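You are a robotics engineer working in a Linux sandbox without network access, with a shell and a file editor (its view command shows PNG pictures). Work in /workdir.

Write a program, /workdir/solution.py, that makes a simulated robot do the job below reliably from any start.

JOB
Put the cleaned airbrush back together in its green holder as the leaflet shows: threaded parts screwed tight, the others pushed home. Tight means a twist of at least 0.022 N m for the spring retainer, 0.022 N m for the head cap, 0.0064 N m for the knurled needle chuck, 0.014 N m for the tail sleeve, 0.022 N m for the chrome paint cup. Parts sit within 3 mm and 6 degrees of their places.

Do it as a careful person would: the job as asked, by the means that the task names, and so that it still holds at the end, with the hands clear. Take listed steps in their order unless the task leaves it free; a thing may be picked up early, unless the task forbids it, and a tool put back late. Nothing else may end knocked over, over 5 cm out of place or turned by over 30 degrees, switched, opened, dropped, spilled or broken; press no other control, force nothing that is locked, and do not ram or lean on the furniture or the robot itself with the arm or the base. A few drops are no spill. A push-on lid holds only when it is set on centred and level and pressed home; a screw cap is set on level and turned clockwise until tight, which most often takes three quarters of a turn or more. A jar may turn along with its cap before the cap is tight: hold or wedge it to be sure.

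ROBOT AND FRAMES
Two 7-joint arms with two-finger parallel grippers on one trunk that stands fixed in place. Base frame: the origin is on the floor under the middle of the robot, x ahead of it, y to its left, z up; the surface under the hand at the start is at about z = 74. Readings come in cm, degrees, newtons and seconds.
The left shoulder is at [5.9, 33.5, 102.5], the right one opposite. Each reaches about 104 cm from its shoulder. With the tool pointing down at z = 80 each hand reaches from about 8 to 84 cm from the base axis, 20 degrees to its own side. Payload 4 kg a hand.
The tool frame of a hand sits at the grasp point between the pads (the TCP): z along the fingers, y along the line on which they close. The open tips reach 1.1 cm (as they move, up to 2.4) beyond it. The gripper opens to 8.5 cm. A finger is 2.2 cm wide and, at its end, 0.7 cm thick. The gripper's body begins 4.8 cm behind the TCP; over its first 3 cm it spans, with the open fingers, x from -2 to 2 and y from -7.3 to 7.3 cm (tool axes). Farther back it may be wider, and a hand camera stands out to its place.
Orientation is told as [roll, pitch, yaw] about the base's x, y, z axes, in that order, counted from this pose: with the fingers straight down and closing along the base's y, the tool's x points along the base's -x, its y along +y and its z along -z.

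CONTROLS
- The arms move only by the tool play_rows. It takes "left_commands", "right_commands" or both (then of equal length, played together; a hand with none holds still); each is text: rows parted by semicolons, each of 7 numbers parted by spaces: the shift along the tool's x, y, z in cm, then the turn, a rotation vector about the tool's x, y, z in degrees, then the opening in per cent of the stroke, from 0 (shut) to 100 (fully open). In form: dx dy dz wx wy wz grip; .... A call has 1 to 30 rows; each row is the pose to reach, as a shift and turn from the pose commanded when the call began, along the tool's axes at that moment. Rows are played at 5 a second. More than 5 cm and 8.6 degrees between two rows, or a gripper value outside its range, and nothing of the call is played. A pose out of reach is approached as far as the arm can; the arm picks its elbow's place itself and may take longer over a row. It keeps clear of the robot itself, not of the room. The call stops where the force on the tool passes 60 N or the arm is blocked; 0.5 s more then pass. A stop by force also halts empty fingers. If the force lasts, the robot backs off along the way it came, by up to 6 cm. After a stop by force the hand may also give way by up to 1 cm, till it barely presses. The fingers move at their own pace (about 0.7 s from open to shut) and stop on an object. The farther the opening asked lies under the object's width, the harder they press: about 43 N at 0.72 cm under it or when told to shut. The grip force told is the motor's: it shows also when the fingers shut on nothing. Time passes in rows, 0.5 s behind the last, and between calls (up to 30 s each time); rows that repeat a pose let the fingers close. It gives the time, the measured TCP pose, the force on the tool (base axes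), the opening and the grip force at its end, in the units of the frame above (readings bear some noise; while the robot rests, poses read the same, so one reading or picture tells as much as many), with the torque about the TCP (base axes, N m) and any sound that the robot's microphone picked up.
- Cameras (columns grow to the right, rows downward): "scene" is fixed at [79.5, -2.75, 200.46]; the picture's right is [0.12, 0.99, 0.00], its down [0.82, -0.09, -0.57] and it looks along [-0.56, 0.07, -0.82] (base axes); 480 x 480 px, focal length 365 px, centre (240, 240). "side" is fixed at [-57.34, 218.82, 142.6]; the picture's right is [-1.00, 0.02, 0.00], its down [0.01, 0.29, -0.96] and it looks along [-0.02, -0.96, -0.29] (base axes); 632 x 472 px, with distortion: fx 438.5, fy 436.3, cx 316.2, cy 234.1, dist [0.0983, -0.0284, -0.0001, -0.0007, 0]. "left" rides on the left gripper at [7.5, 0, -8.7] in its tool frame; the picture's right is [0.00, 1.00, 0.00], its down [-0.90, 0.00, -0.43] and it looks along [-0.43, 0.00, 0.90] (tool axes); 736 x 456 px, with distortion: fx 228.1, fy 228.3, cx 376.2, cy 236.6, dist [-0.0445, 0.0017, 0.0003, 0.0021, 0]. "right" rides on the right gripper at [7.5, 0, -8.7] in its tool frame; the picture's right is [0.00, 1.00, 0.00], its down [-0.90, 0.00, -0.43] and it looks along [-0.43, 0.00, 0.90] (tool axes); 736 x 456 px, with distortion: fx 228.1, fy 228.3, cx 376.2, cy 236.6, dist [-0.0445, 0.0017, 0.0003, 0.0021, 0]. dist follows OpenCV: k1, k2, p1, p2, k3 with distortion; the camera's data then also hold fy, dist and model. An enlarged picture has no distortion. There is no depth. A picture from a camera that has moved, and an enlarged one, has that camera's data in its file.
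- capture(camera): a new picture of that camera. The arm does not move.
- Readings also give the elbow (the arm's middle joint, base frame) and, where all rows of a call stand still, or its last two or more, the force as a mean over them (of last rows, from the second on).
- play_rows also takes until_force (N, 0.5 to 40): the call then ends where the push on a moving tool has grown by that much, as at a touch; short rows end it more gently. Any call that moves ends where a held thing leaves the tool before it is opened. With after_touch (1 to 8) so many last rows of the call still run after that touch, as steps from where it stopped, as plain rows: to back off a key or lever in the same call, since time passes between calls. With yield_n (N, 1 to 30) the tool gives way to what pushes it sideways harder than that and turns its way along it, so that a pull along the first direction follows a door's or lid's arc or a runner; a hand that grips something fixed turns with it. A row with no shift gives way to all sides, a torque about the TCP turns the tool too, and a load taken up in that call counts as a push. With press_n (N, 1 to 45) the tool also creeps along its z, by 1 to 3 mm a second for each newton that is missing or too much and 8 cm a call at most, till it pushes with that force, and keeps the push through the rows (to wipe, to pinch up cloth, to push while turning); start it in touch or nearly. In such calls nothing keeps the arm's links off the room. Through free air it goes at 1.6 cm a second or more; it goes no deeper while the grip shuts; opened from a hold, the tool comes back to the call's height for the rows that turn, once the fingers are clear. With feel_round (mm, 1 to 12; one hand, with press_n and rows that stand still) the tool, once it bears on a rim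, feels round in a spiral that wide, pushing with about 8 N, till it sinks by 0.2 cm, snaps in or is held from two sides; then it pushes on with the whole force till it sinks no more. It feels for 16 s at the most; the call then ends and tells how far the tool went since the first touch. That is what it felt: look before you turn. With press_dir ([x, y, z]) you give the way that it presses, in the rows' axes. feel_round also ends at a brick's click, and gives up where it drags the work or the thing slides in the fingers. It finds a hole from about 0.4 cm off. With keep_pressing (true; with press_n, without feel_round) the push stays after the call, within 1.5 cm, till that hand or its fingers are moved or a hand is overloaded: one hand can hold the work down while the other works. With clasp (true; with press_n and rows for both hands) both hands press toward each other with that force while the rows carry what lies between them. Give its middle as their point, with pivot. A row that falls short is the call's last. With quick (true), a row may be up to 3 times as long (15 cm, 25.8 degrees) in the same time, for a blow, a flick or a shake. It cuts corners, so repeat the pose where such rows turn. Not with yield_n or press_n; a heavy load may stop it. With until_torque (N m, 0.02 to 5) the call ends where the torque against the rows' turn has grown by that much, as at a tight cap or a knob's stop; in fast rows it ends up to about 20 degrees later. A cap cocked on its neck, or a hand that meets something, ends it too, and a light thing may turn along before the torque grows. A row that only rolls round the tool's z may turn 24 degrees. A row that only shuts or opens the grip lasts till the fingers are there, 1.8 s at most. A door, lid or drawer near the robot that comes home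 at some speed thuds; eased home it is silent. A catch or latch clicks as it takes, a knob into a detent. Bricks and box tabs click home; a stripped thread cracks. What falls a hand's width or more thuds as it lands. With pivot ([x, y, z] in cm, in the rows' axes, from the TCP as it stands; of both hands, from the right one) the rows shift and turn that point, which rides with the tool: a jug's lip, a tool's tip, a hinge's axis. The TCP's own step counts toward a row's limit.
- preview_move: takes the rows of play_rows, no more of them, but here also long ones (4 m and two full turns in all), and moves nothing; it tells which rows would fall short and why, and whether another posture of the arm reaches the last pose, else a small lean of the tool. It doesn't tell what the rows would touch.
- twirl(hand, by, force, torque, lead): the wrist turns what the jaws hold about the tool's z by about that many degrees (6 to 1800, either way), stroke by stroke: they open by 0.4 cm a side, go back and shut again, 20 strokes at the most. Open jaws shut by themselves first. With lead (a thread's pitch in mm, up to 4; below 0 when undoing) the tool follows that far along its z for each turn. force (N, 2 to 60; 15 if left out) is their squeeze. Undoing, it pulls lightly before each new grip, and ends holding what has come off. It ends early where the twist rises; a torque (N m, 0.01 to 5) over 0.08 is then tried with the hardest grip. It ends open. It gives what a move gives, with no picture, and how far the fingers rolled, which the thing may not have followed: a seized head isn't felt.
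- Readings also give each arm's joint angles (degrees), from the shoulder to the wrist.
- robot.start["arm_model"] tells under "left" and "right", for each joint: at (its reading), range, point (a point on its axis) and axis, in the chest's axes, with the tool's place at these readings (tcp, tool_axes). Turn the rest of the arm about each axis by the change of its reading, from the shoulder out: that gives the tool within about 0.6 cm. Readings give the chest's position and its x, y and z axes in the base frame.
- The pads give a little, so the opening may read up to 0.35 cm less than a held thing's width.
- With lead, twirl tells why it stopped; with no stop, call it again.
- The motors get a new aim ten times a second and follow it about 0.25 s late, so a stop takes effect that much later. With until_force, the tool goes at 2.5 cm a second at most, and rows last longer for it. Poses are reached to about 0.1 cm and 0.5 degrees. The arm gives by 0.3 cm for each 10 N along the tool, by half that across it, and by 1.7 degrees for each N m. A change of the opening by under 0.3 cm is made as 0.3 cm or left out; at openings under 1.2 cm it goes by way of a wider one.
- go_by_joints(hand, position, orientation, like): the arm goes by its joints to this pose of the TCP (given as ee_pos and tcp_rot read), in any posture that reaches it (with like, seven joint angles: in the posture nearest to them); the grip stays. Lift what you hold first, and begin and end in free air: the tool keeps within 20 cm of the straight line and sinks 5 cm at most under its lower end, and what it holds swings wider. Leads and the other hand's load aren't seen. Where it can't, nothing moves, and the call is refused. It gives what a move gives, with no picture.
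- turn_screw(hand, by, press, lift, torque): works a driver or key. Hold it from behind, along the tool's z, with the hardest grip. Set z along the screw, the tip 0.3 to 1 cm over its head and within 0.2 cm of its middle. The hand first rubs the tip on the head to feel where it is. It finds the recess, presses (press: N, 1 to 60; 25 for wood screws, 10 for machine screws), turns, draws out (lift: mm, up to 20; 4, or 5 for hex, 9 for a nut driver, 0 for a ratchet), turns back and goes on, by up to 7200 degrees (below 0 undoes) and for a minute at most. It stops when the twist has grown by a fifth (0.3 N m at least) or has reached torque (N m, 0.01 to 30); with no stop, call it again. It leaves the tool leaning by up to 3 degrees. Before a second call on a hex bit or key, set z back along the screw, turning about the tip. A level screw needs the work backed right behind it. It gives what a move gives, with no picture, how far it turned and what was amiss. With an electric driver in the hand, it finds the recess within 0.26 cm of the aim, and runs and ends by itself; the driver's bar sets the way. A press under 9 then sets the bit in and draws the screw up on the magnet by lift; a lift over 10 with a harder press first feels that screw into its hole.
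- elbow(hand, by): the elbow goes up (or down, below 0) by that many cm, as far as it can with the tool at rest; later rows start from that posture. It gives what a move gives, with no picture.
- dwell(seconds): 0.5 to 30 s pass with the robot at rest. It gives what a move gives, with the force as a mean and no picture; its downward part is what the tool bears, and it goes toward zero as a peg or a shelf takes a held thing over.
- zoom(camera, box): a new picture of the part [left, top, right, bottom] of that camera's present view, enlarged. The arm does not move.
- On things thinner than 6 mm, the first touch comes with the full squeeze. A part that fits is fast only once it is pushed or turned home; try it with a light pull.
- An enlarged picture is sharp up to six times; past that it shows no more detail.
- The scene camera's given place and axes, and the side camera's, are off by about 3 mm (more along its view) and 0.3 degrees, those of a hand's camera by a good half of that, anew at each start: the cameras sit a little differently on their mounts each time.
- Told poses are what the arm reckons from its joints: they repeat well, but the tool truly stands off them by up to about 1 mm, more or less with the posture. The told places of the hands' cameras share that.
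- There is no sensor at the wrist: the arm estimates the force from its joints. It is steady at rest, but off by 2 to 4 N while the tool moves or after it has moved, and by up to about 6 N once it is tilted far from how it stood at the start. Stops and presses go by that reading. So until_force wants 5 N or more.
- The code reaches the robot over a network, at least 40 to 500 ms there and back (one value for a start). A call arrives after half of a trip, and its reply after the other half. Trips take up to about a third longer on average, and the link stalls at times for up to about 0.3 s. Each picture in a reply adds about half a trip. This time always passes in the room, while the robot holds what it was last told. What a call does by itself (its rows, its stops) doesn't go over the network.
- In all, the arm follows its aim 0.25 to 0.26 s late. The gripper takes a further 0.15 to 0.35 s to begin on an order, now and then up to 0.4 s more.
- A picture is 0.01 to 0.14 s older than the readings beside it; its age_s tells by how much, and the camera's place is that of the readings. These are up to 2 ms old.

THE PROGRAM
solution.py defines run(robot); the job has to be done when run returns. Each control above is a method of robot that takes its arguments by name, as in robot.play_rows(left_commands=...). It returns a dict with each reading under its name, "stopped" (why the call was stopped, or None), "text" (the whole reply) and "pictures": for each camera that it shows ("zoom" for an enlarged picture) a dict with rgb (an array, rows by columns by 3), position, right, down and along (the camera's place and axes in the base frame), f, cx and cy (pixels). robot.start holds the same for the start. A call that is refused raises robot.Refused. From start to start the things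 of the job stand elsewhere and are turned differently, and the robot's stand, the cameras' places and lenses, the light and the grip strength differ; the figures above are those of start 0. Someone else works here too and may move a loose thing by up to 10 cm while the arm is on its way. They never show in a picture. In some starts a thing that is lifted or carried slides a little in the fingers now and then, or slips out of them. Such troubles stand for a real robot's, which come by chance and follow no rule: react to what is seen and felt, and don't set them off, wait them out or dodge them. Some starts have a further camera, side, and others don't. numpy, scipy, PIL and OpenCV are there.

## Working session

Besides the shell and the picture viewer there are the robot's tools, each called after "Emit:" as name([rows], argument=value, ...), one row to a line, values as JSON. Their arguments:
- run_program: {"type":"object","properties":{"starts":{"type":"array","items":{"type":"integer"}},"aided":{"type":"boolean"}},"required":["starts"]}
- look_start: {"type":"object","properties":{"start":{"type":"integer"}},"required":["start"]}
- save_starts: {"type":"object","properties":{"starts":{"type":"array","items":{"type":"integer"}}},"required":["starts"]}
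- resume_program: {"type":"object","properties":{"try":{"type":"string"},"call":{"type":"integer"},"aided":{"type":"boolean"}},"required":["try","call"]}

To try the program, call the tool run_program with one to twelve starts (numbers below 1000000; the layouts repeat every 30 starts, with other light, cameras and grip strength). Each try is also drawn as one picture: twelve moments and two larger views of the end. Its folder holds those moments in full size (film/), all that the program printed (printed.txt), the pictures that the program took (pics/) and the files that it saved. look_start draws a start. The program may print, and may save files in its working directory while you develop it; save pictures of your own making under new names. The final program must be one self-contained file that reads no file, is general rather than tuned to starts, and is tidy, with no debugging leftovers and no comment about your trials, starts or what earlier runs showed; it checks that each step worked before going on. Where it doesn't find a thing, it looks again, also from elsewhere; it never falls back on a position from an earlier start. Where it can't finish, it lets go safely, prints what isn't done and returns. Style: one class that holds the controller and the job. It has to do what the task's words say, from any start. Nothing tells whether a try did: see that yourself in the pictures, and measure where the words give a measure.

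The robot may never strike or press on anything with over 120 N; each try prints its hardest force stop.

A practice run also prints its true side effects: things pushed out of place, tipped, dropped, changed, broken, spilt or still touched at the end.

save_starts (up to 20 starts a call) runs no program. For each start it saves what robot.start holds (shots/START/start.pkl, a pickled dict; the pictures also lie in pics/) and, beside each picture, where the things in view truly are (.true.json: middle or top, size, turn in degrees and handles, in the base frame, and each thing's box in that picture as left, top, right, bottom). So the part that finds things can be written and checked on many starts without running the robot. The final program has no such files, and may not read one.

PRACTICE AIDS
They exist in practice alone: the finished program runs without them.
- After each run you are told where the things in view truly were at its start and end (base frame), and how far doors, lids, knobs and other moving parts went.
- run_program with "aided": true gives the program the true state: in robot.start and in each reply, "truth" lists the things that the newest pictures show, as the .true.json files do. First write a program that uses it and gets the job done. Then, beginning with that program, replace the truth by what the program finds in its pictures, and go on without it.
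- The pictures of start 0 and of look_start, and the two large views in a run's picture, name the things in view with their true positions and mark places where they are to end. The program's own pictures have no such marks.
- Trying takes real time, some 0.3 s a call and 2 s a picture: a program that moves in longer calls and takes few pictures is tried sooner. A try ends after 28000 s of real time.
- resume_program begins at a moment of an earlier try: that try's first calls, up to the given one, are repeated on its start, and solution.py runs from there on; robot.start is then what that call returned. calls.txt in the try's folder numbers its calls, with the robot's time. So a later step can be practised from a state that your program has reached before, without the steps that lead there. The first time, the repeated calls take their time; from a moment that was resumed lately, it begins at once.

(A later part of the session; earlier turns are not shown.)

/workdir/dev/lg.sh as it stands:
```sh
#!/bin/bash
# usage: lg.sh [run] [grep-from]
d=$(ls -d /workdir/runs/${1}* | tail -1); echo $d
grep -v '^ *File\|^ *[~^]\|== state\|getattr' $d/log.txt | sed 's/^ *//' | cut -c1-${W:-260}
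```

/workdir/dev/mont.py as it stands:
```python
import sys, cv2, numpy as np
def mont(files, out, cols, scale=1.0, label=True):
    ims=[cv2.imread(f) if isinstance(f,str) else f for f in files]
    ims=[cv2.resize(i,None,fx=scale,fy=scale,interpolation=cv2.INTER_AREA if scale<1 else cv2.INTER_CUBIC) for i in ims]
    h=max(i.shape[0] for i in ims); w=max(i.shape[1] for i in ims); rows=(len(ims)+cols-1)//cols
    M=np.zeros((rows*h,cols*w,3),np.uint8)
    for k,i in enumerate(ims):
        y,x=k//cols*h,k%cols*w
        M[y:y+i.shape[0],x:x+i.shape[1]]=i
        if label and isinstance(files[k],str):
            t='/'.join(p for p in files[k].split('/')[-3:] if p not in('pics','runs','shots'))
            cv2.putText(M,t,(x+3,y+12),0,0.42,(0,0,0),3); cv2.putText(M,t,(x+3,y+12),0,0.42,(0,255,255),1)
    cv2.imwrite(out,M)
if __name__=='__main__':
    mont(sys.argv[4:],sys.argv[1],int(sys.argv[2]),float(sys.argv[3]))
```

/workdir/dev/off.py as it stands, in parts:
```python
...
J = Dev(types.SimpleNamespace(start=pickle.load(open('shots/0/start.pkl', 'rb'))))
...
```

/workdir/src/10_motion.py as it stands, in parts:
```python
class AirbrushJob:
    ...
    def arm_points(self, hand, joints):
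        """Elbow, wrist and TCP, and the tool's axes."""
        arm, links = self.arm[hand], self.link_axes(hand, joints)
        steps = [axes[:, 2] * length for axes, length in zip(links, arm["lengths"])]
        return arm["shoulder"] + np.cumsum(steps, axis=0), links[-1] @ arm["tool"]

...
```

View /workdir/runs/053_start7/film.png

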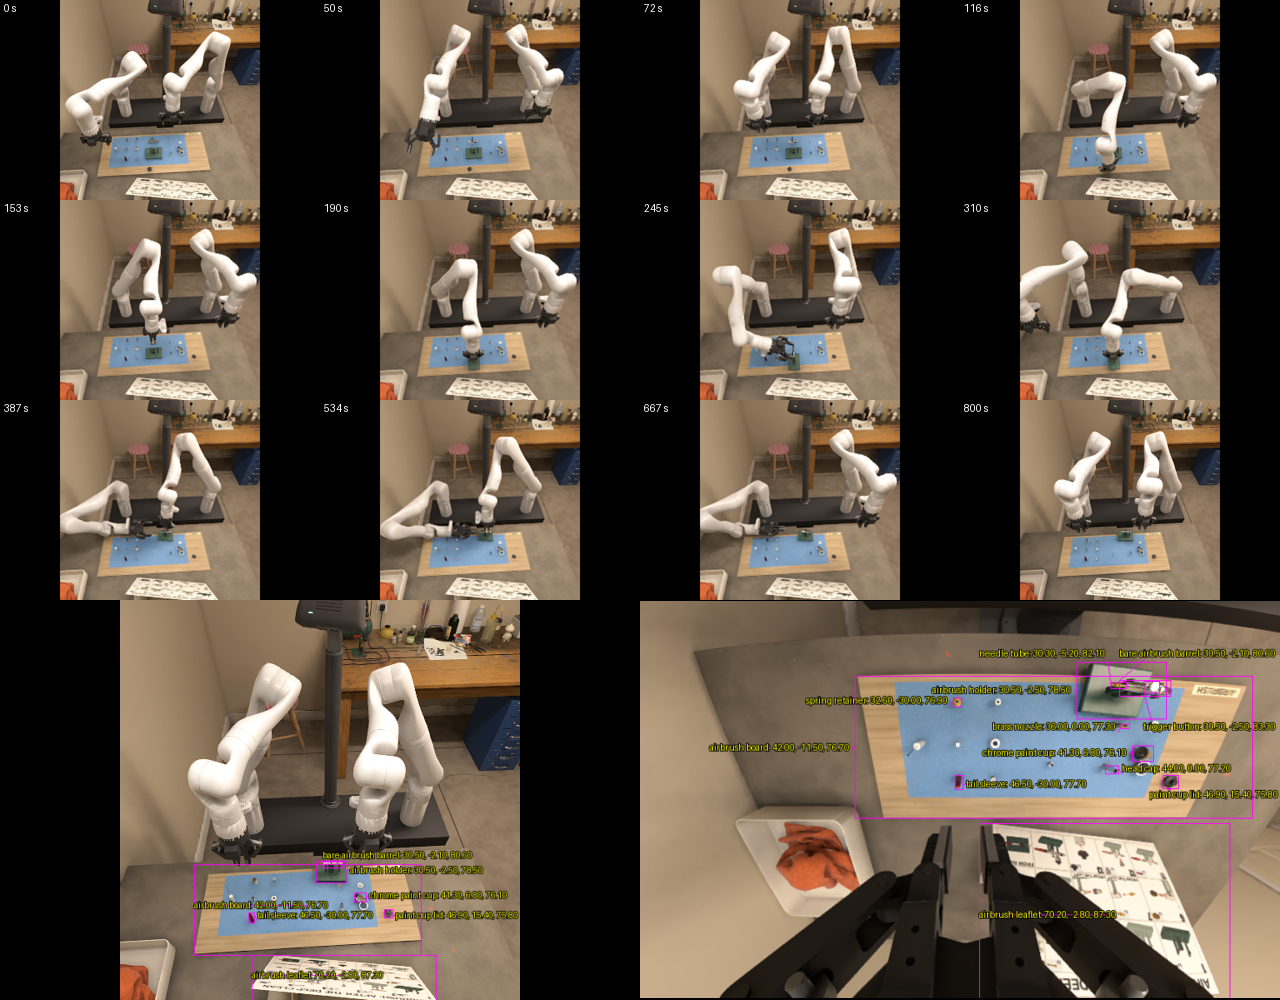

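```bash
cd /workdir; cat dev/sf.py; cat > /tmp/a.py <<'E'
exec(open('/workdir/dev/off.py').read())
for q in ([-32,88,-7,129,112,-74,26],): print(J.arm_points('right',q)[0])
E
python3 /tmp/a.py; for s in 7 12 18 1; do grep -h 'measure_held s\|in hand' runs/053_start$s/log.txt | sed 's/^ *//' | cut -c1-170; echo; done; python3 dev/sf.py 053_start7 45
```

```text
exec(open('/workdir/dev/off.py').read())
ims = []
for n in sys.argv[2:]:
    V, model, at, axes, a, k, r = loadfit(sys.argv[1], n)
    for im in show(V, model, *r[:2]): cv2.putText(im, f'{n} s{r[2]:.2f}', (4, 14), 0, .5, (0, 255, 255)); ims.append(im)
mont(ims, 'v/a.png', min(4, len(ims)))
[[ 41.98 -55.74 103.96]
 [ 27.5  -43.18  79.03]
 [ 29.98 -12.5   82.28]]
#107 fit12 measure_held s0.52 by [-0.09  0.    0.03] [ 0.  -2.3  0. ] 1.5s
#107 -> in hand [-0.79 -0.77  1.02] [-0.79 -0.   -0.61] [ 48.21 -11.48  85.04] t2.4 h179.9 true [48.4, -11.4, 84.8] y-88 t90
#179 fit24 measure_held s0.60 by [-0.01 -0.04  0.  ] [ 2.9  0.5 -0.1] 2.6s
#179 -> in hand [ 0.02 -0.04  3.5 ] [-0.01  0.05 -1.  ] [30.48 -2.28 85.72] t3.0 h322.0 true [30.5, -2.3, 85.7] y-101 t3
#245 fit35 measure_held s0.71 by [0.05 0.02 0.1 ] [ 0.1 -0.6  0. ] 4.1s
#245 fit36 measure_held s0.70 by [0.01 0.01 0.  ] [0. 0. 0.] 0.5s
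#245 -> in hand [0.05 0.03 5.71] [ 0.  0. -1.] [30.07 -9.57 82.12] t90.1 h266.3 true [30.0, -9.6, 82.3] y176 t90
#305 fit45 measure_held s0.38 by [-0.39  0.13  0.64] [ 0.1 -6.6  0. ] 2.1s
#305 -> in hand [-0.42  0.13  3.88] [ 0.12  0.   -0.99] [29.98 -9.24 81.57] t84.8 h270.6 true [30.1, -10.0, 82.2] y176 t90

#141 fit14 measure_held s0.48 by [-0.11  0.    0.28] [0.  0.7 0. ] 1.4s
#141 -> in hand [-0.74 -0.8   1.3 ] [-0.87  0.   -0.49] [58.1  -6.22 84.96] t0.7 h179.9 true [58.4, -6.3, 84.5] y29 t90
#207 fit26 measure_held s0.42 by [ 0.04  0.01 -0.21] [ 3.1 -2.2 -0.1] 2.7s
#207 -> in hand [0.   0.01 3.31] [ 0.04  0.05 -1.  ] [40.02  2.65 86.14] t4.1 h157.9 true [40.2, 2.6, 85.9] y-114 t1
#280 fit37 measure_held s0.73 by [-0.1   0.02  0.12] [ 0.4 -0.5  0. ] 4.6s
#280 fit38 measure_held s0.72 by [0.02 0.01 0.  ] [0. 0. 0.] 0.6s
#280 -> in hand [-0.06  0.03  5.75] [ 0.  0. -1.] [39.64 -4.46 81.79] t89.9 h266.4 true [39.6, -4.4, 81.8] y176 t90
#334 fit47 measure_held s0.38 by [0.02 0.09 0.86] [ 2.6  1.3 -0. ] 2.5s
#334 fit48 measure_held s0.36 by [-0.04  0.01 -0.02] [0. 0. 0.] 0.3s
#334 -> in hand [-0.02  0.1   4.04] [ 0.  0. -1.] [39.68 -4.27 82.09] t89.9 h266.2 true [39.5, -5.3, 82.1] y176 t90

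#95 fit11 measure_held s0.53 by [ 0.12 -0.   -0.33] [ 0.  -2.8  0. ] 1.5s
#95 -> in hand [-0.46 -0.82  0.75] [-0.84  0.   -0.54] [63.03  0.15 85.03] t2.7 h179.9 true [63.3, 0.4, 84.7] y-90 t90
#158 fit23 measure_held s0.48 by [ 0.02 -0.02 -0.03] [ 0.9 -0.   0. ] 2.7s
#158 fit24 measure_held s0.47 by [-0.01  0.02 -0.  ] [0. 0. 0.] 0.5s
#158 -> in hand [-0.    0.    3.49] [ 0.  0. -1.] [45.31  9.53 85.92] t0.3 h194.7 true [45.3, 9.5, 85.9] y-87 t0
#222 fit35 measure_held s0.67 by [0.04 0.06 0.16] [ 0.4 -0.4 -0. ] 4.5s
#222 fit36 measure_held s0.69 by [0.01 0.01 0.  ] [0. 0. 0.] 0.6s
#222 -> in hand [0.02 0.07 5.76] [ 0.  0. -1.] [44.78  2.55 81.93] t89.6 h265.9 true [44.7, 2.4, 82.0] y176 t90
#277 fit45 measure_held s0.36 by [-0.02  0.03  0.58] [ 2.  -2.1 -0. ] 2.6s
#277 fit46 measure_held s0.35 by [0.05 0.03 0.13] [0. 0. 0.] 0.3s
#277 -> in hand [0.09 0.06 3.96] [ 0.  0. -1.] [44.93  2.92 82.13] t89.6 h265.7 true [44.8, 2.1, 82.2] y176 t90
#382 fit61 measure_held s0.48 by [0.04 0.08 0.14] [ 1.3 -0.3  0. ] 4.0s
#382 fit62 measure_held s0.49 by [ 0.01  0.03 -0.03] [0. 0. 0.] 0.7s
#382 -> in hand [0.03 0.1  3.2 ] [ 0.  0. -1.] [44.88  2.19 82.15] t89.7 h266.2 true [44.8, 2.1, 82.2] y175 t90
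#478 fit73 measure_held s0.78 by [-0.01 -0.03 -0.22] [ 0.8 -2.6  0. ] 2.4s
#478 -> in hand [-0.03 -0.03  2.74] [ 0.05  0.01 -1.  ] [45.72 17.41 81.96] t88.3 h88.6 true [45.7, 17.4, 81.9] y-5 t90

#127 fit14 measure_held s0.55 by [ 0.18  0.   -0.04] [-0.  -1.2 -0. ] 1.4s
#127 -> in hand [-0.54 -0.74  0.95] [-0.81 -0.   -0.59] [47.82  3.65 84.86] t1.0 h0.1 true [47.5, 3.5, 84.5] y85 t90
#197 fit26 measure_held s0.53 by [ 0.05 -0.03 -0.2 ] [-0.6  1.3  0. ] 2.7s
#197 fit27 measure_held s0.51 by [-0.02 -0.01 -0.  ] [0. 0. 0.] 0.4s
#197 -> in hand [ 0.01 -0.04  3.35] [ 0.  0. -1.] [28.45 12.72 86.07] t0.4 h64.9 true [28.4, 12.7, 86.0] y-134 t0
```

View /workdir/v/a.png

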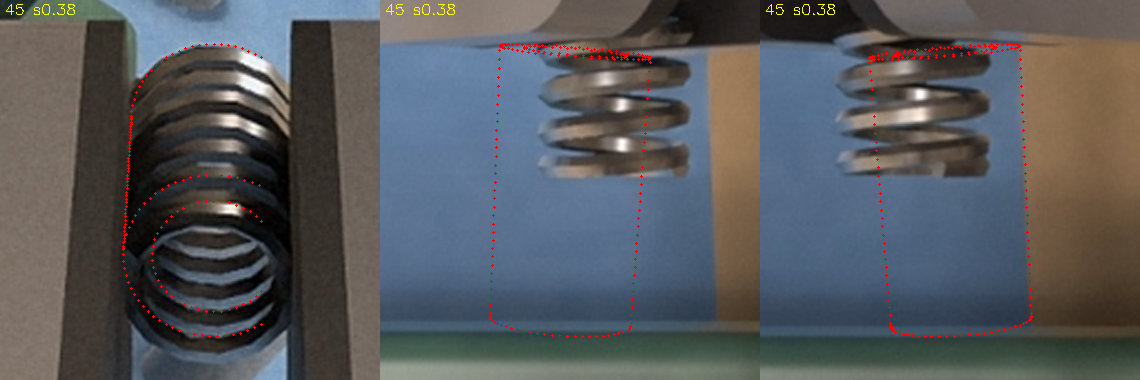

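```bash
cd /workdir; W=200 dev/lg.sh 053_start18 | awk '/enter right spring/{f=1} f' | grep -v 'agreeing\|fit[0-9]* locate' | awk '/TROUBLE/{n++} n<2' | head -100
```

```text
#277 enter right spring
#284 creep right spring 0.3 5
#290 -> push 5.9 short 1.67 [44.72  1.72 82.07] dF [-0.5 -5.9 -0.1] w 0.79
#292 creep right spring 0.3 5
#295 -> push 5.5 short 1.67 [44.78  1.72 82.19] dF [ 0.7 -5.6 -0.3] w 0.79
#297 creep right spring 0.3 5
#300 -> push 5.3 short 1.65 [44.75  1.74 82.15] dF [ 0.2 -5.3 -0.2] w 0.79
#302 creep right spring 0.3 5
#305 -> push 6.2 short 1.64 [44.65  1.76 82.16] dF [ 0.2 -6.2  0.3] w 0.79
#307 creep right spring 0.3 5
#310 -> push 6.5 short 1.63 [44.61  1.77 82.08] dF [-0.4 -6.5 -0.4] w 0.79
#312 creep right spring 0.3 5
#315 -> push 5.0 short 1.62 [44.65  1.78 82.08] dF [ 0.6 -5.1 -0.4] w 0.79
#317 creep right spring 0.3 5
#319 -> push 0.7 short 0.25 [44.77  3.14 81.95] dF [ 1.4 -0.8 -1.1] w 0.79
#319 push_home right spring
#319 creep right spring 0.0 4
#321 -> push 1.1 short -0.09 [44.84  3.48 81.97] dF [ 0.7 -1.2  0.2] w 0.79
#323 measure_short right spring
#325 fit49 measure_short s0.57 by [ 0.   -0.36 -0.28] [0. 0. 0.] 0.2s
#325 -> short 0.36 [45.03  6.29 82.18] t90.0 h266.2 true [45.0, 5.9, 82.0] y176 t90 barrel [45.26  9.69 82.18] true [45.2, 10.2, 80.6] y67 t90
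#325 grip_again right spring
#332 squeeze right spring 0.82
#333 -> r [44.87, 3.8, 82.24] F [-3.3 -1.4 -0.7] w 0.79 39 [-54.5, 89.8, -147.9] [ -0.  76. -12. 111.  83. -79.   7.]
#333 push_home right spring
#333 creep right spring 0.0 4
#335 -> push 0.7 short 0.03 [44.92  4.12 82.23] dF [-0.6 -0.7 -0.3] w 0.79
#337 measure_short right spring
#339 fit52 measure_short s0.54 by [ 0.   -0.3  -0.12] [0. 0. 0.] 0.2s
#339 -> short 0.33 [45.04  6.31 82.18] t90.0 h266.2 true [45.0, 6.2, 82.0] y176 t90 barrel [45.26  9.69 82.18] true [45.2, 10.2, 80.6] y67 t90
#339 grip_again right spring
#345 squeeze right spring 0.82
#346 -> r [44.87, 3.78, 82.14] F [-3.4 -2.2 -0.7] w 0.79 39 [-51.8, 89.9, -145.7] [ -0.  76. -12. 111.  82. -79.   8.]
#346 push_home right spring
#346 creep right spring 0.0 4
#348 -> push 0.7 short -0.00 [44.97  4.11 82.14] dF [-1.  -0.6  0.6] w 0.79
#350 measure_short right spring
#352 fit55 measure_short s0.47 by [ 0.02  0.06 -0.12] [0. 0. 0.] 0.2s
#352 -> short -0.06 [45.06  6.7  82.18] t90.0 h266.2 true [45.0, 6.6, 82.0] y176 t90 barrel [45.26  9.69 82.18] true [45.2, 10.2, 80.6] y63 t90
#353 set_up
#353 move_holder
#353 fit_part retainer
#353 take retainer
#353 grasp right retainer
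#364 locate retainer
#364 -> [ 47.37 -17.9   76.85] t0.0 h0.0 true [47.3, -17.9, 76.9] y-90 t0
#367 locate retainer
#367 -> [ 47.4  -17.85  76.86] t0.0 h0.0 true [47.3, -17.9, 76.9] y-90 t0
#368 squeeze right retainer 1.32
#369 -> r [47.4, -17.89, 79.15] F [ 0.  -0.4  2.1] w 1.19 39 [0.2, -0.1, 45.0] [ 51.  46.  48. 108. 134. -48.  67.]
#371 steady_barrel left
#371 line_up right retainer
#382 fit58 line_up s0.58 by [0.03 0.11 0.  ] [0. 0. 0.] 1.6s
#382 measure_held right
#382 fit61 measure_held s0.48 by [0.04 0.08 0.14] [ 1.3 -0.3  0. ] 4.0s
#382 fit62 measure_held s0.49 by [ 0.01  0.03 -0.03] [0. 0. 0.] 0.7s
#382 -> in hand [0.03 0.1  3.2 ] [ 0.  0. -1.] [44.88  2.19 82.15] t89.7 h266.2 true [44.8, 2.1, 82.2] y175 t90
#382 enter right retainer
#386 creep right retainer 0.3 5
#392 -> push 1.6 short 0.24 [44.83  3.92 82.07] dF [-0.1 -1.6 -0.7] w 1.19
#392 screw_tight right retainer
#392 creep right retainer 0.0 4
#394 -> push 5.4 short 0.19 [44.84  3.97 82.1 ] dF [-0.1 -5.4 -0.6] w 1.19
#397 >> strokes: 2
#399 >> strokes: 2
#401 >> strokes: 2
#403 >> strokes: 2
#405 >> strokes: 2
#407 >> strokes: 2
#409 >> strokes: 2
#411 >> strokes: 2
#413 >> strokes: 2
#415 >> strokes: 2
#417 >> strokes: 2
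#419 >> strokes: 2
#421 >> strokes: 2
#423 >> fingers rolled: 28.0 | strokes: 2 | stopped: the twist at the wrist rose to the torque asked for
#425 >> fingers rolled: 2.0 | strokes: 2 | stopped: the twist at the wrist rose to the torque asked for
#428 measure_short right retainer
#430 fit65 measure_short s0.42 by [-0.01  0.06 -0.08] [0. 0. 0.] 0.6s
#430 -> short -0.06 [45.08  6.61 82.18] t90.0 h266.2 true [45.0, 6.5, 82.1] y176 t90 barrel [45.29  9.79 82.18] true [45.2, 10.2, 80.6] y5 t90
#431 set_up
#431 move_holder
#431 fit_part nozzle
#431 take nozzle
#436 grasp left nozzle
#447 locate nozzle
#447 -> [50.95 12.03 77.24] t0.0 h0.0 true [50.9, 12.1, 77.3] y-90 t0
#450 locate nozzle
#450 -> [50.95 12.04 77.24] t0.0 h0.0 true [50.9, 12.1, 77.3] y-90 t0
#451 squeeze left nozzle 0.74
#452 -> l [50.93, 12.04, 79.3] F [-1.4 -0.9  2.1] w 0.68 39 [-0.1, 0.0, 45.1] [ 52.  50.  46.  96. 137. -53. -34.]
#455 steady_barrel right
#463 locate holder
#463 -> [45.23  9.71 78.45] t0.0 h86.2 true [45.2, 9.7, 78.5] y-94 t0
#466 locate holder
#466 -> [45.25  9.69 78.45] t0.0 h86.2 true [45.2, 9.7, 78.5] y-94 t0
#467 squeeze right barrel 1.3
#468 -> r [45.27, 10.2, 83.82] F [ 0.2 -0.2  1.4] w 1.3 39 [0.0, -0.2, -93.8] [  69.   54.   45.   73.  142.  -68. -116.]
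#468 line_up left nozzle
```

```bash
cd /workdir; W=200 dev/lg.sh 053_start18 | awk '/line_up left nozzle/{f=1} f' | grep -v 'fit[0-9]* locate' | awk '/TROUBLE/{n++} n<2' | head -60; echo; W=200 dev/lg.sh 053_start12 | awk '/enter right spring/{f=1} f' | grep -v 'agreeing\|fit[0-9]* locate' | awk '/TROUBLE/{n++} n<1' | tail -22
```

```text
#468 line_up left nozzle
#478 fit70 line_up s0.38 by [ 0.06 -0.    0.11] [0. 0. 0.] 2.1s
#478 fit71 agreeing s0.57 by [-0.01  0.04 -0.01] [0. 0. 0.] 0.5s
#478 fit72 agreeing s0.58 by [-0.01  0.04 -0.01] [0. 0. 0.] 0.5s
#478 measure_held left
#478 fit73 measure_held s0.78 by [-0.01 -0.03 -0.22] [ 0.8 -2.6  0. ] 2.4s
#478 -> in hand [-0.03 -0.03  2.74] [ 0.05  0.01 -1.  ] [45.72 17.41 81.96] t88.3 h88.6 true [45.7, 17.4, 81.9] y-5 t90
#478 enter left nozzle
#483 creep left nozzle 0.3 5
#487 -> push 6.5 short 0.66 [45.84 17.11 81.93] dF [0.9 6.4 0.2] w 0.68
#489 creep left nozzle 0.3 5
#491 -> push 5.7 short 0.64 [45.87 17.09 81.95] dF [-0.6  5.7 -1.4] w 0.68
#493 creep left nozzle 0.3 5
#495 -> push 5.0 short 0.65 [45.85 17.1  81.92] dF [-0.9  5.1  0.7] w 0.68
#497 creep left nozzle 0.3 5
#501 -> push 5.3 short 0.49 [45.78 16.95 81.79] dF [ 1.   5.3 -0.2] w 0.68
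#503 creep left nozzle 0.3 5
#505 -> push 5.0 short 0.50 [45.76 16.96 81.84] dF [ 2.   4.9 -1.2] w 0.68
#507 creep left nozzle 0.3 5
#511 -> push 5.7 short 0.44 [45.74 16.9  82.04] dF [ 2.   5.6 -2.8] w 0.68
#513 creep left nozzle 0.3 5
#516 -> push 5.1 short 0.36 [45.79 16.82 82.  ] dF [ 1.7  5.  -1. ] w 0.68
#516 push_home left nozzle
#516 creep left nozzle -0.25 9
#518 -> push 9.5 short 0.29 [45.79 16.75 82.03] dF [-1.1  9.6 -0.1] w 0.68
#519 creep left nozzle -0.25 12
#521 -> push 12.5 short 0.06 [45.74 16.52 81.96] dF [-1.8 12.7 -0.9] w 0.68
#522 creep left nozzle -0.25 15
#524 -> push 15.3 short -0.10 [45.72 16.36 81.9 ] dF [ 0.4 15.3 -0.9] w 0.68
#525 creep left nozzle -0.25 19
#525 -> push 12.6 short -0.23 [45.75 16.23 81.88] dF [-0.5 12.7 -2.8] w 0.68
#529 measure_short left nozzle
#531 fit74 agreeing s0.30 by [ 0.17 -0.2   0.51] [0. 0. 0.] 0.6s
#531 fit75 agreeing s0.54 by [ 0.09 -0.44  0.33] [0. 0. 0.] 0.6s
#531 fit76 measure_short s0.40 by [-0.06 -0.55 -0.11] [0. 0. 0.] 0.3s
#531 -> short -0.55 [45.6  14.07 82.07] t90.0 h86.2 true [45.6, 14.5, 81.6] y35 t148 barrel [45.31  9.68 82.07] true [45.4, 9.9, 80.8] y-89 t94
#531 grip_again left nozzle
#535 squeeze left nozzle 0.74
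#536 -> l [45.81, 16.17, 82.05] F [-1.2 -1.7  0.6] w 0.68 39 [114.4, 89.7, -159.3] [-27.  76. -12.  98. 119. -83. -11.]
#536 push_home left nozzle
#536 creep left nozzle -0.25 9
#536 -> push 2.1 short -0.55 [45.81 16.17 82.05] dF [ 1.2  2.1 -0.1] w 0.68
#540 measure_short left nozzle
#542 fit77 agreeing s0.46 by [ 0.1  -0.19  0.46] [0. 0. 0.] 0.6s
#542 fit78 agreeing s0.59 by [ 0.09 -0.39  0.29] [0. 0. 0.] 0.6s
#542 fit79 measure_short s0.37 by [-0.03 -0.3   0.06] [0. 0. 0.] 0.3s
#542 -> short -0.30 [45.61 14.32 82.07] t90.0 h86.2 true [46.4, 13.5, 76.8] y138 t90 barrel [45.31  9.68 82.07] true [45.4, 9.9, 80.8] y-90 t94
#542 grip_again left nozzle
#546 squeeze left nozzle 0.74
#548 TROUBLE the fingers meet 0.00 cm on the nozzle, not 0.74 ['squeeze']
#548  l [45.78, 16.28, 82.08] F [-2.6 -2.9  1. ] w 1.8 0 [-54.5, 90.0, 32.0] [-27.  76. -12.  98. 119. -83. -10.]
#548  r [45.38, 9.96, 83.87] F [-1.6 -2.5  1.6] w 1.3 40 [0.0, -0.6, -94.0] [  69.   54.   45.   73.  143.  -68. -117.]
#548 recover
#550 set_up
#550 move_holder
#550 fit_part nozzle
#550 steady_barrel right
#550 grip_again left nozzle
#553 squeeze left nozzle 0.74

#362 fit51 measure_short s0.46 by [-0.02 -0.5  -0.39] [0. 0. 0.] 0.2s
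#362 -> short 0.50 [39.81 -1.21 82.19] t90.0 h266.3 true [39.8, -1.7, 82.0] y176 t90 barrel [40.04  2.33 82.19] true [40.1, 3.0, 80.6] y170 t90
#362 grip_again right spring
#364 squeeze right spring 0.82
#365 -> r [39.63, -3.76, 82.2] F [ 1.9 -1.8  1.1] w 0.8 40 [-101.2, 90.0, 164.9] [-14.  78. -13. 120.  93. -76.  17.]
#365 push_home right spring
#365 creep right spring 0.0 4
#368 -> push -0.3 short -0.03 [39.63 -3.23 82.22] dF [0.3 0.3 0.2] w 0.8
#370 measure_short right spring
#372 fit54 measure_short s0.46 by [-0.02 -0.46 -0.2 ] [0. 0. 0.] 0.2s
#372 -> short 0.46 [39.81 -1.18 82.19] t90.0 h266.3 true [39.9, -1.2, 82.0] y176 t90 barrel [40.04  2.33 82.19] true [40.1, 3.0, 80.6] y169 t90
#372 grip_again right spring
#378 squeeze right spring 0.82
#379 -> r [39.69, -3.67, 82.21] F [ 0.9 -0.5  1.8] w 0.8 39 [-27.4, 90.0, -121.3] [-14.  78. -13. 120.  94. -75.  17.]
#379 push_home right spring
#379 creep right spring 0.0 4
#382 -> push 0.6 short -0.09 [39.68 -3.11 82.21] dF [-1.  -0.5  0.7] w 0.8
#384 measure_short right spring
#386 fit57 measure_short s0.44 by [0.12 0.59 0.16] [0. 0. 0.] 0.2s
#386 -> short -0.60 [39.88 -0.12 82.19] t90.0 h266.3 true [39.9, -0.6, 82.0] y176 t90 barrel [40.04  2.33 82.19] true [40.1, 3.0, 80.6] y169 t90
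#386 grip_again right spring
#393 squeeze right spring 0.82
```

```bash
cd /workdir; python3 dev/sf.py 053_start18 70 73 74 75 76 77; ls runs | tr '\n' ' ' | cut -c1-1500
```

```text
002_start1 003_start0 004_start0 005_start7 006_start7 007_start7 008_start7 009_start7 010_start7 011_start7 012_start7 013_start7 014_start7 015_start7 016_start7 017_start7 018_start7 019_start7 020_start7 021_start7 022_start7 023_start7 024_start7 025_start7 026_start7 027_start7 028_start7 029_start7 030_start7 031_start7 032_start7 033_start7 034_start7 035_start7 036_start7 037_start7 038_start7 039_start7 040_start7 041_start7 042_start7 043_start7 044_start16 044_start2 044_start7 045_start0 045_start10 045_start12 045_start3 045_start4 045_start5 045_start7 046_start12 046_start3 046_start4 047_start7 048_start7 049_start7 050_start7 051_start0 051_start3 051_start4 051_start7 052_start7 053_start1 053_start12 053_start18 053_start7 
```

View /workdir/v/a.png

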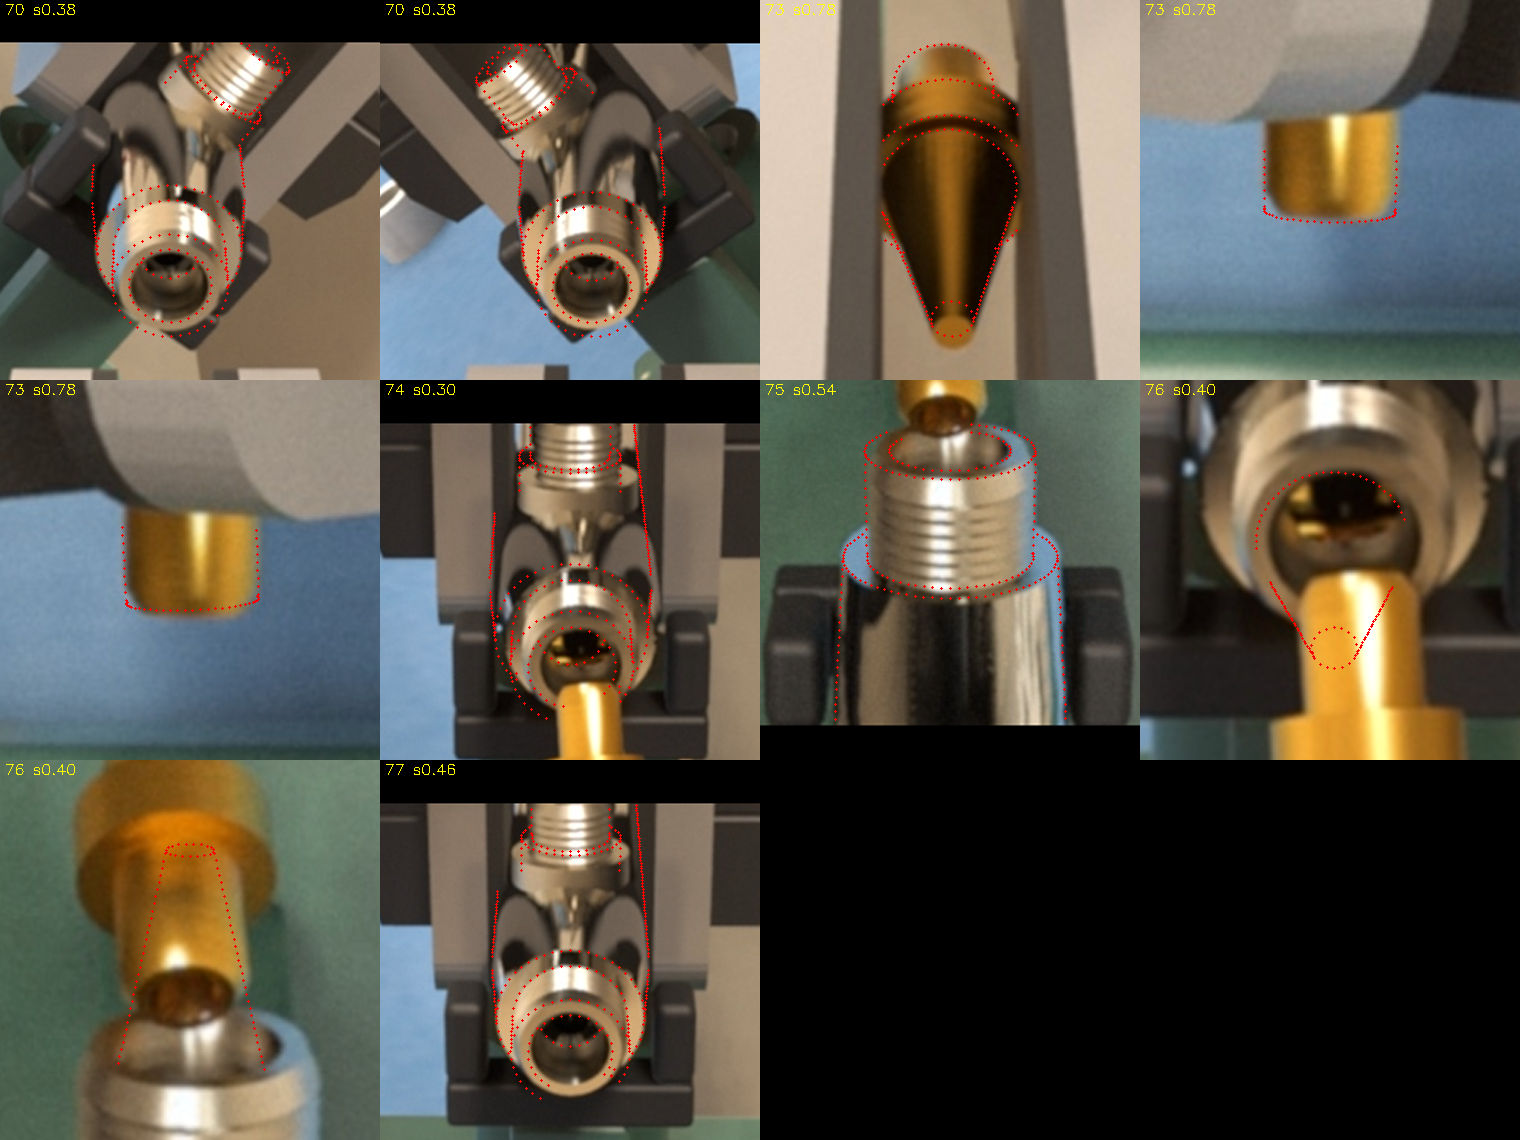

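```bash
cd /workdir; grep -l -i 'nozzle\|noz' runs/0[23]*/printed.txt; for r in 026 027 028 029 030 031; do echo == $r; ls runs/${r}_start7 | tr '\n' ' ' | cut -c1-300; echo; wc -l runs/${r}_start7/printed.txt; done
```

```text
runs/026_start7/printed.txt
runs/027_start7/printed.txt
runs/028_start7/printed.txt
runs/029_start7/printed.txt
runs/030_start7/printed.txt
runs/031_start7/printed.txt
runs/032_start7/printed.txt
runs/033_start7/printed.txt
runs/034_start7/printed.txt
runs/035_start7/printed.txt
runs/036_start7/printed.txt
runs/037_start7/printed.txt
runs/038_start7/printed.txt
runs/039_start7/printed.txt
== 026
calls.txt cap_b.pkl cap_b.png film film.png noz_a.pkl noz_a.png noz_b.pkl noz_b.png nozzle_held.pkl nozzle_held.png nozzle_pick.pkl nozzle_pick.png pics printed.txt solution.py 

27 runs/026_start7/printed.txt
== 027
a79.05_0.55.pkl a79.05_0.55.png a79.2_0.3.pkl a79.2_0.3.png a79.2_0.55.pkl a79.2_0.55.png a79.2_0.pkl a79.2_0.png a79.33_0.55.pkl a79.33_0.55.png calls.txt film film.png pics printed.txt solution.py 

20 runs/027_start7/printed.txt
== 028
calls.txt film film.png held.pkl held.png nozzle_s.pkl nozzle_s.png nozzle_w.pkl nozzle_w.png pics printed.txt s-45.pkl s-45.png s0.pkl s0.png s45.pkl s45.png solution.py w-45.pkl w-45.png w45.pkl w45.png 

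4 runs/028_start7/printed.txt
== 029
calls.txt cap_held.pkl cap_held.png cap_in.pkl cap_in.png cap_pick.pkl cap_pick.png cap_s.pkl cap_s.png cap_w.pkl cap_w.png film film.png noz_free.pkl noz_free.png nozzle_in.pkl nozzle_in.png pics printed.txt solution.py 

26 runs/029_start7/printed.txt
== 030
calls.txt cap_held.pkl cap_held.png cap_in.pkl cap_in.png cap_pick.pkl cap_pick.png cap_s.pkl cap_s.png cap_w.pkl cap_w.png film film.png narrow.pkl narrow.png noz_free.pkl noz_free.png nozzle_in.pkl nozzle_in.png pics printed.txt solution.py 

28 runs/030_start7/printed.txt
== 031
calls.txt film film.png nozzle_in.pkl nozzle_in.png pics printed.txt s-0.08_0.pkl s-0.08_0.png s0.06_0.pkl s0.06_0.png s0_-0.08.pkl s0_-0.08.png s0_0.08.pkl s0_0.08.png s0_0.pkl s0_0.png solution.py t-0.08_0.pkl t-0.08_0.png t0.06_0.pkl t0.06_0.png t0_-0.08.pkl t0_-0.08.png t0_0.08.pkl t0_0.08.png t

49 runs/031_start7/printed.txt
```

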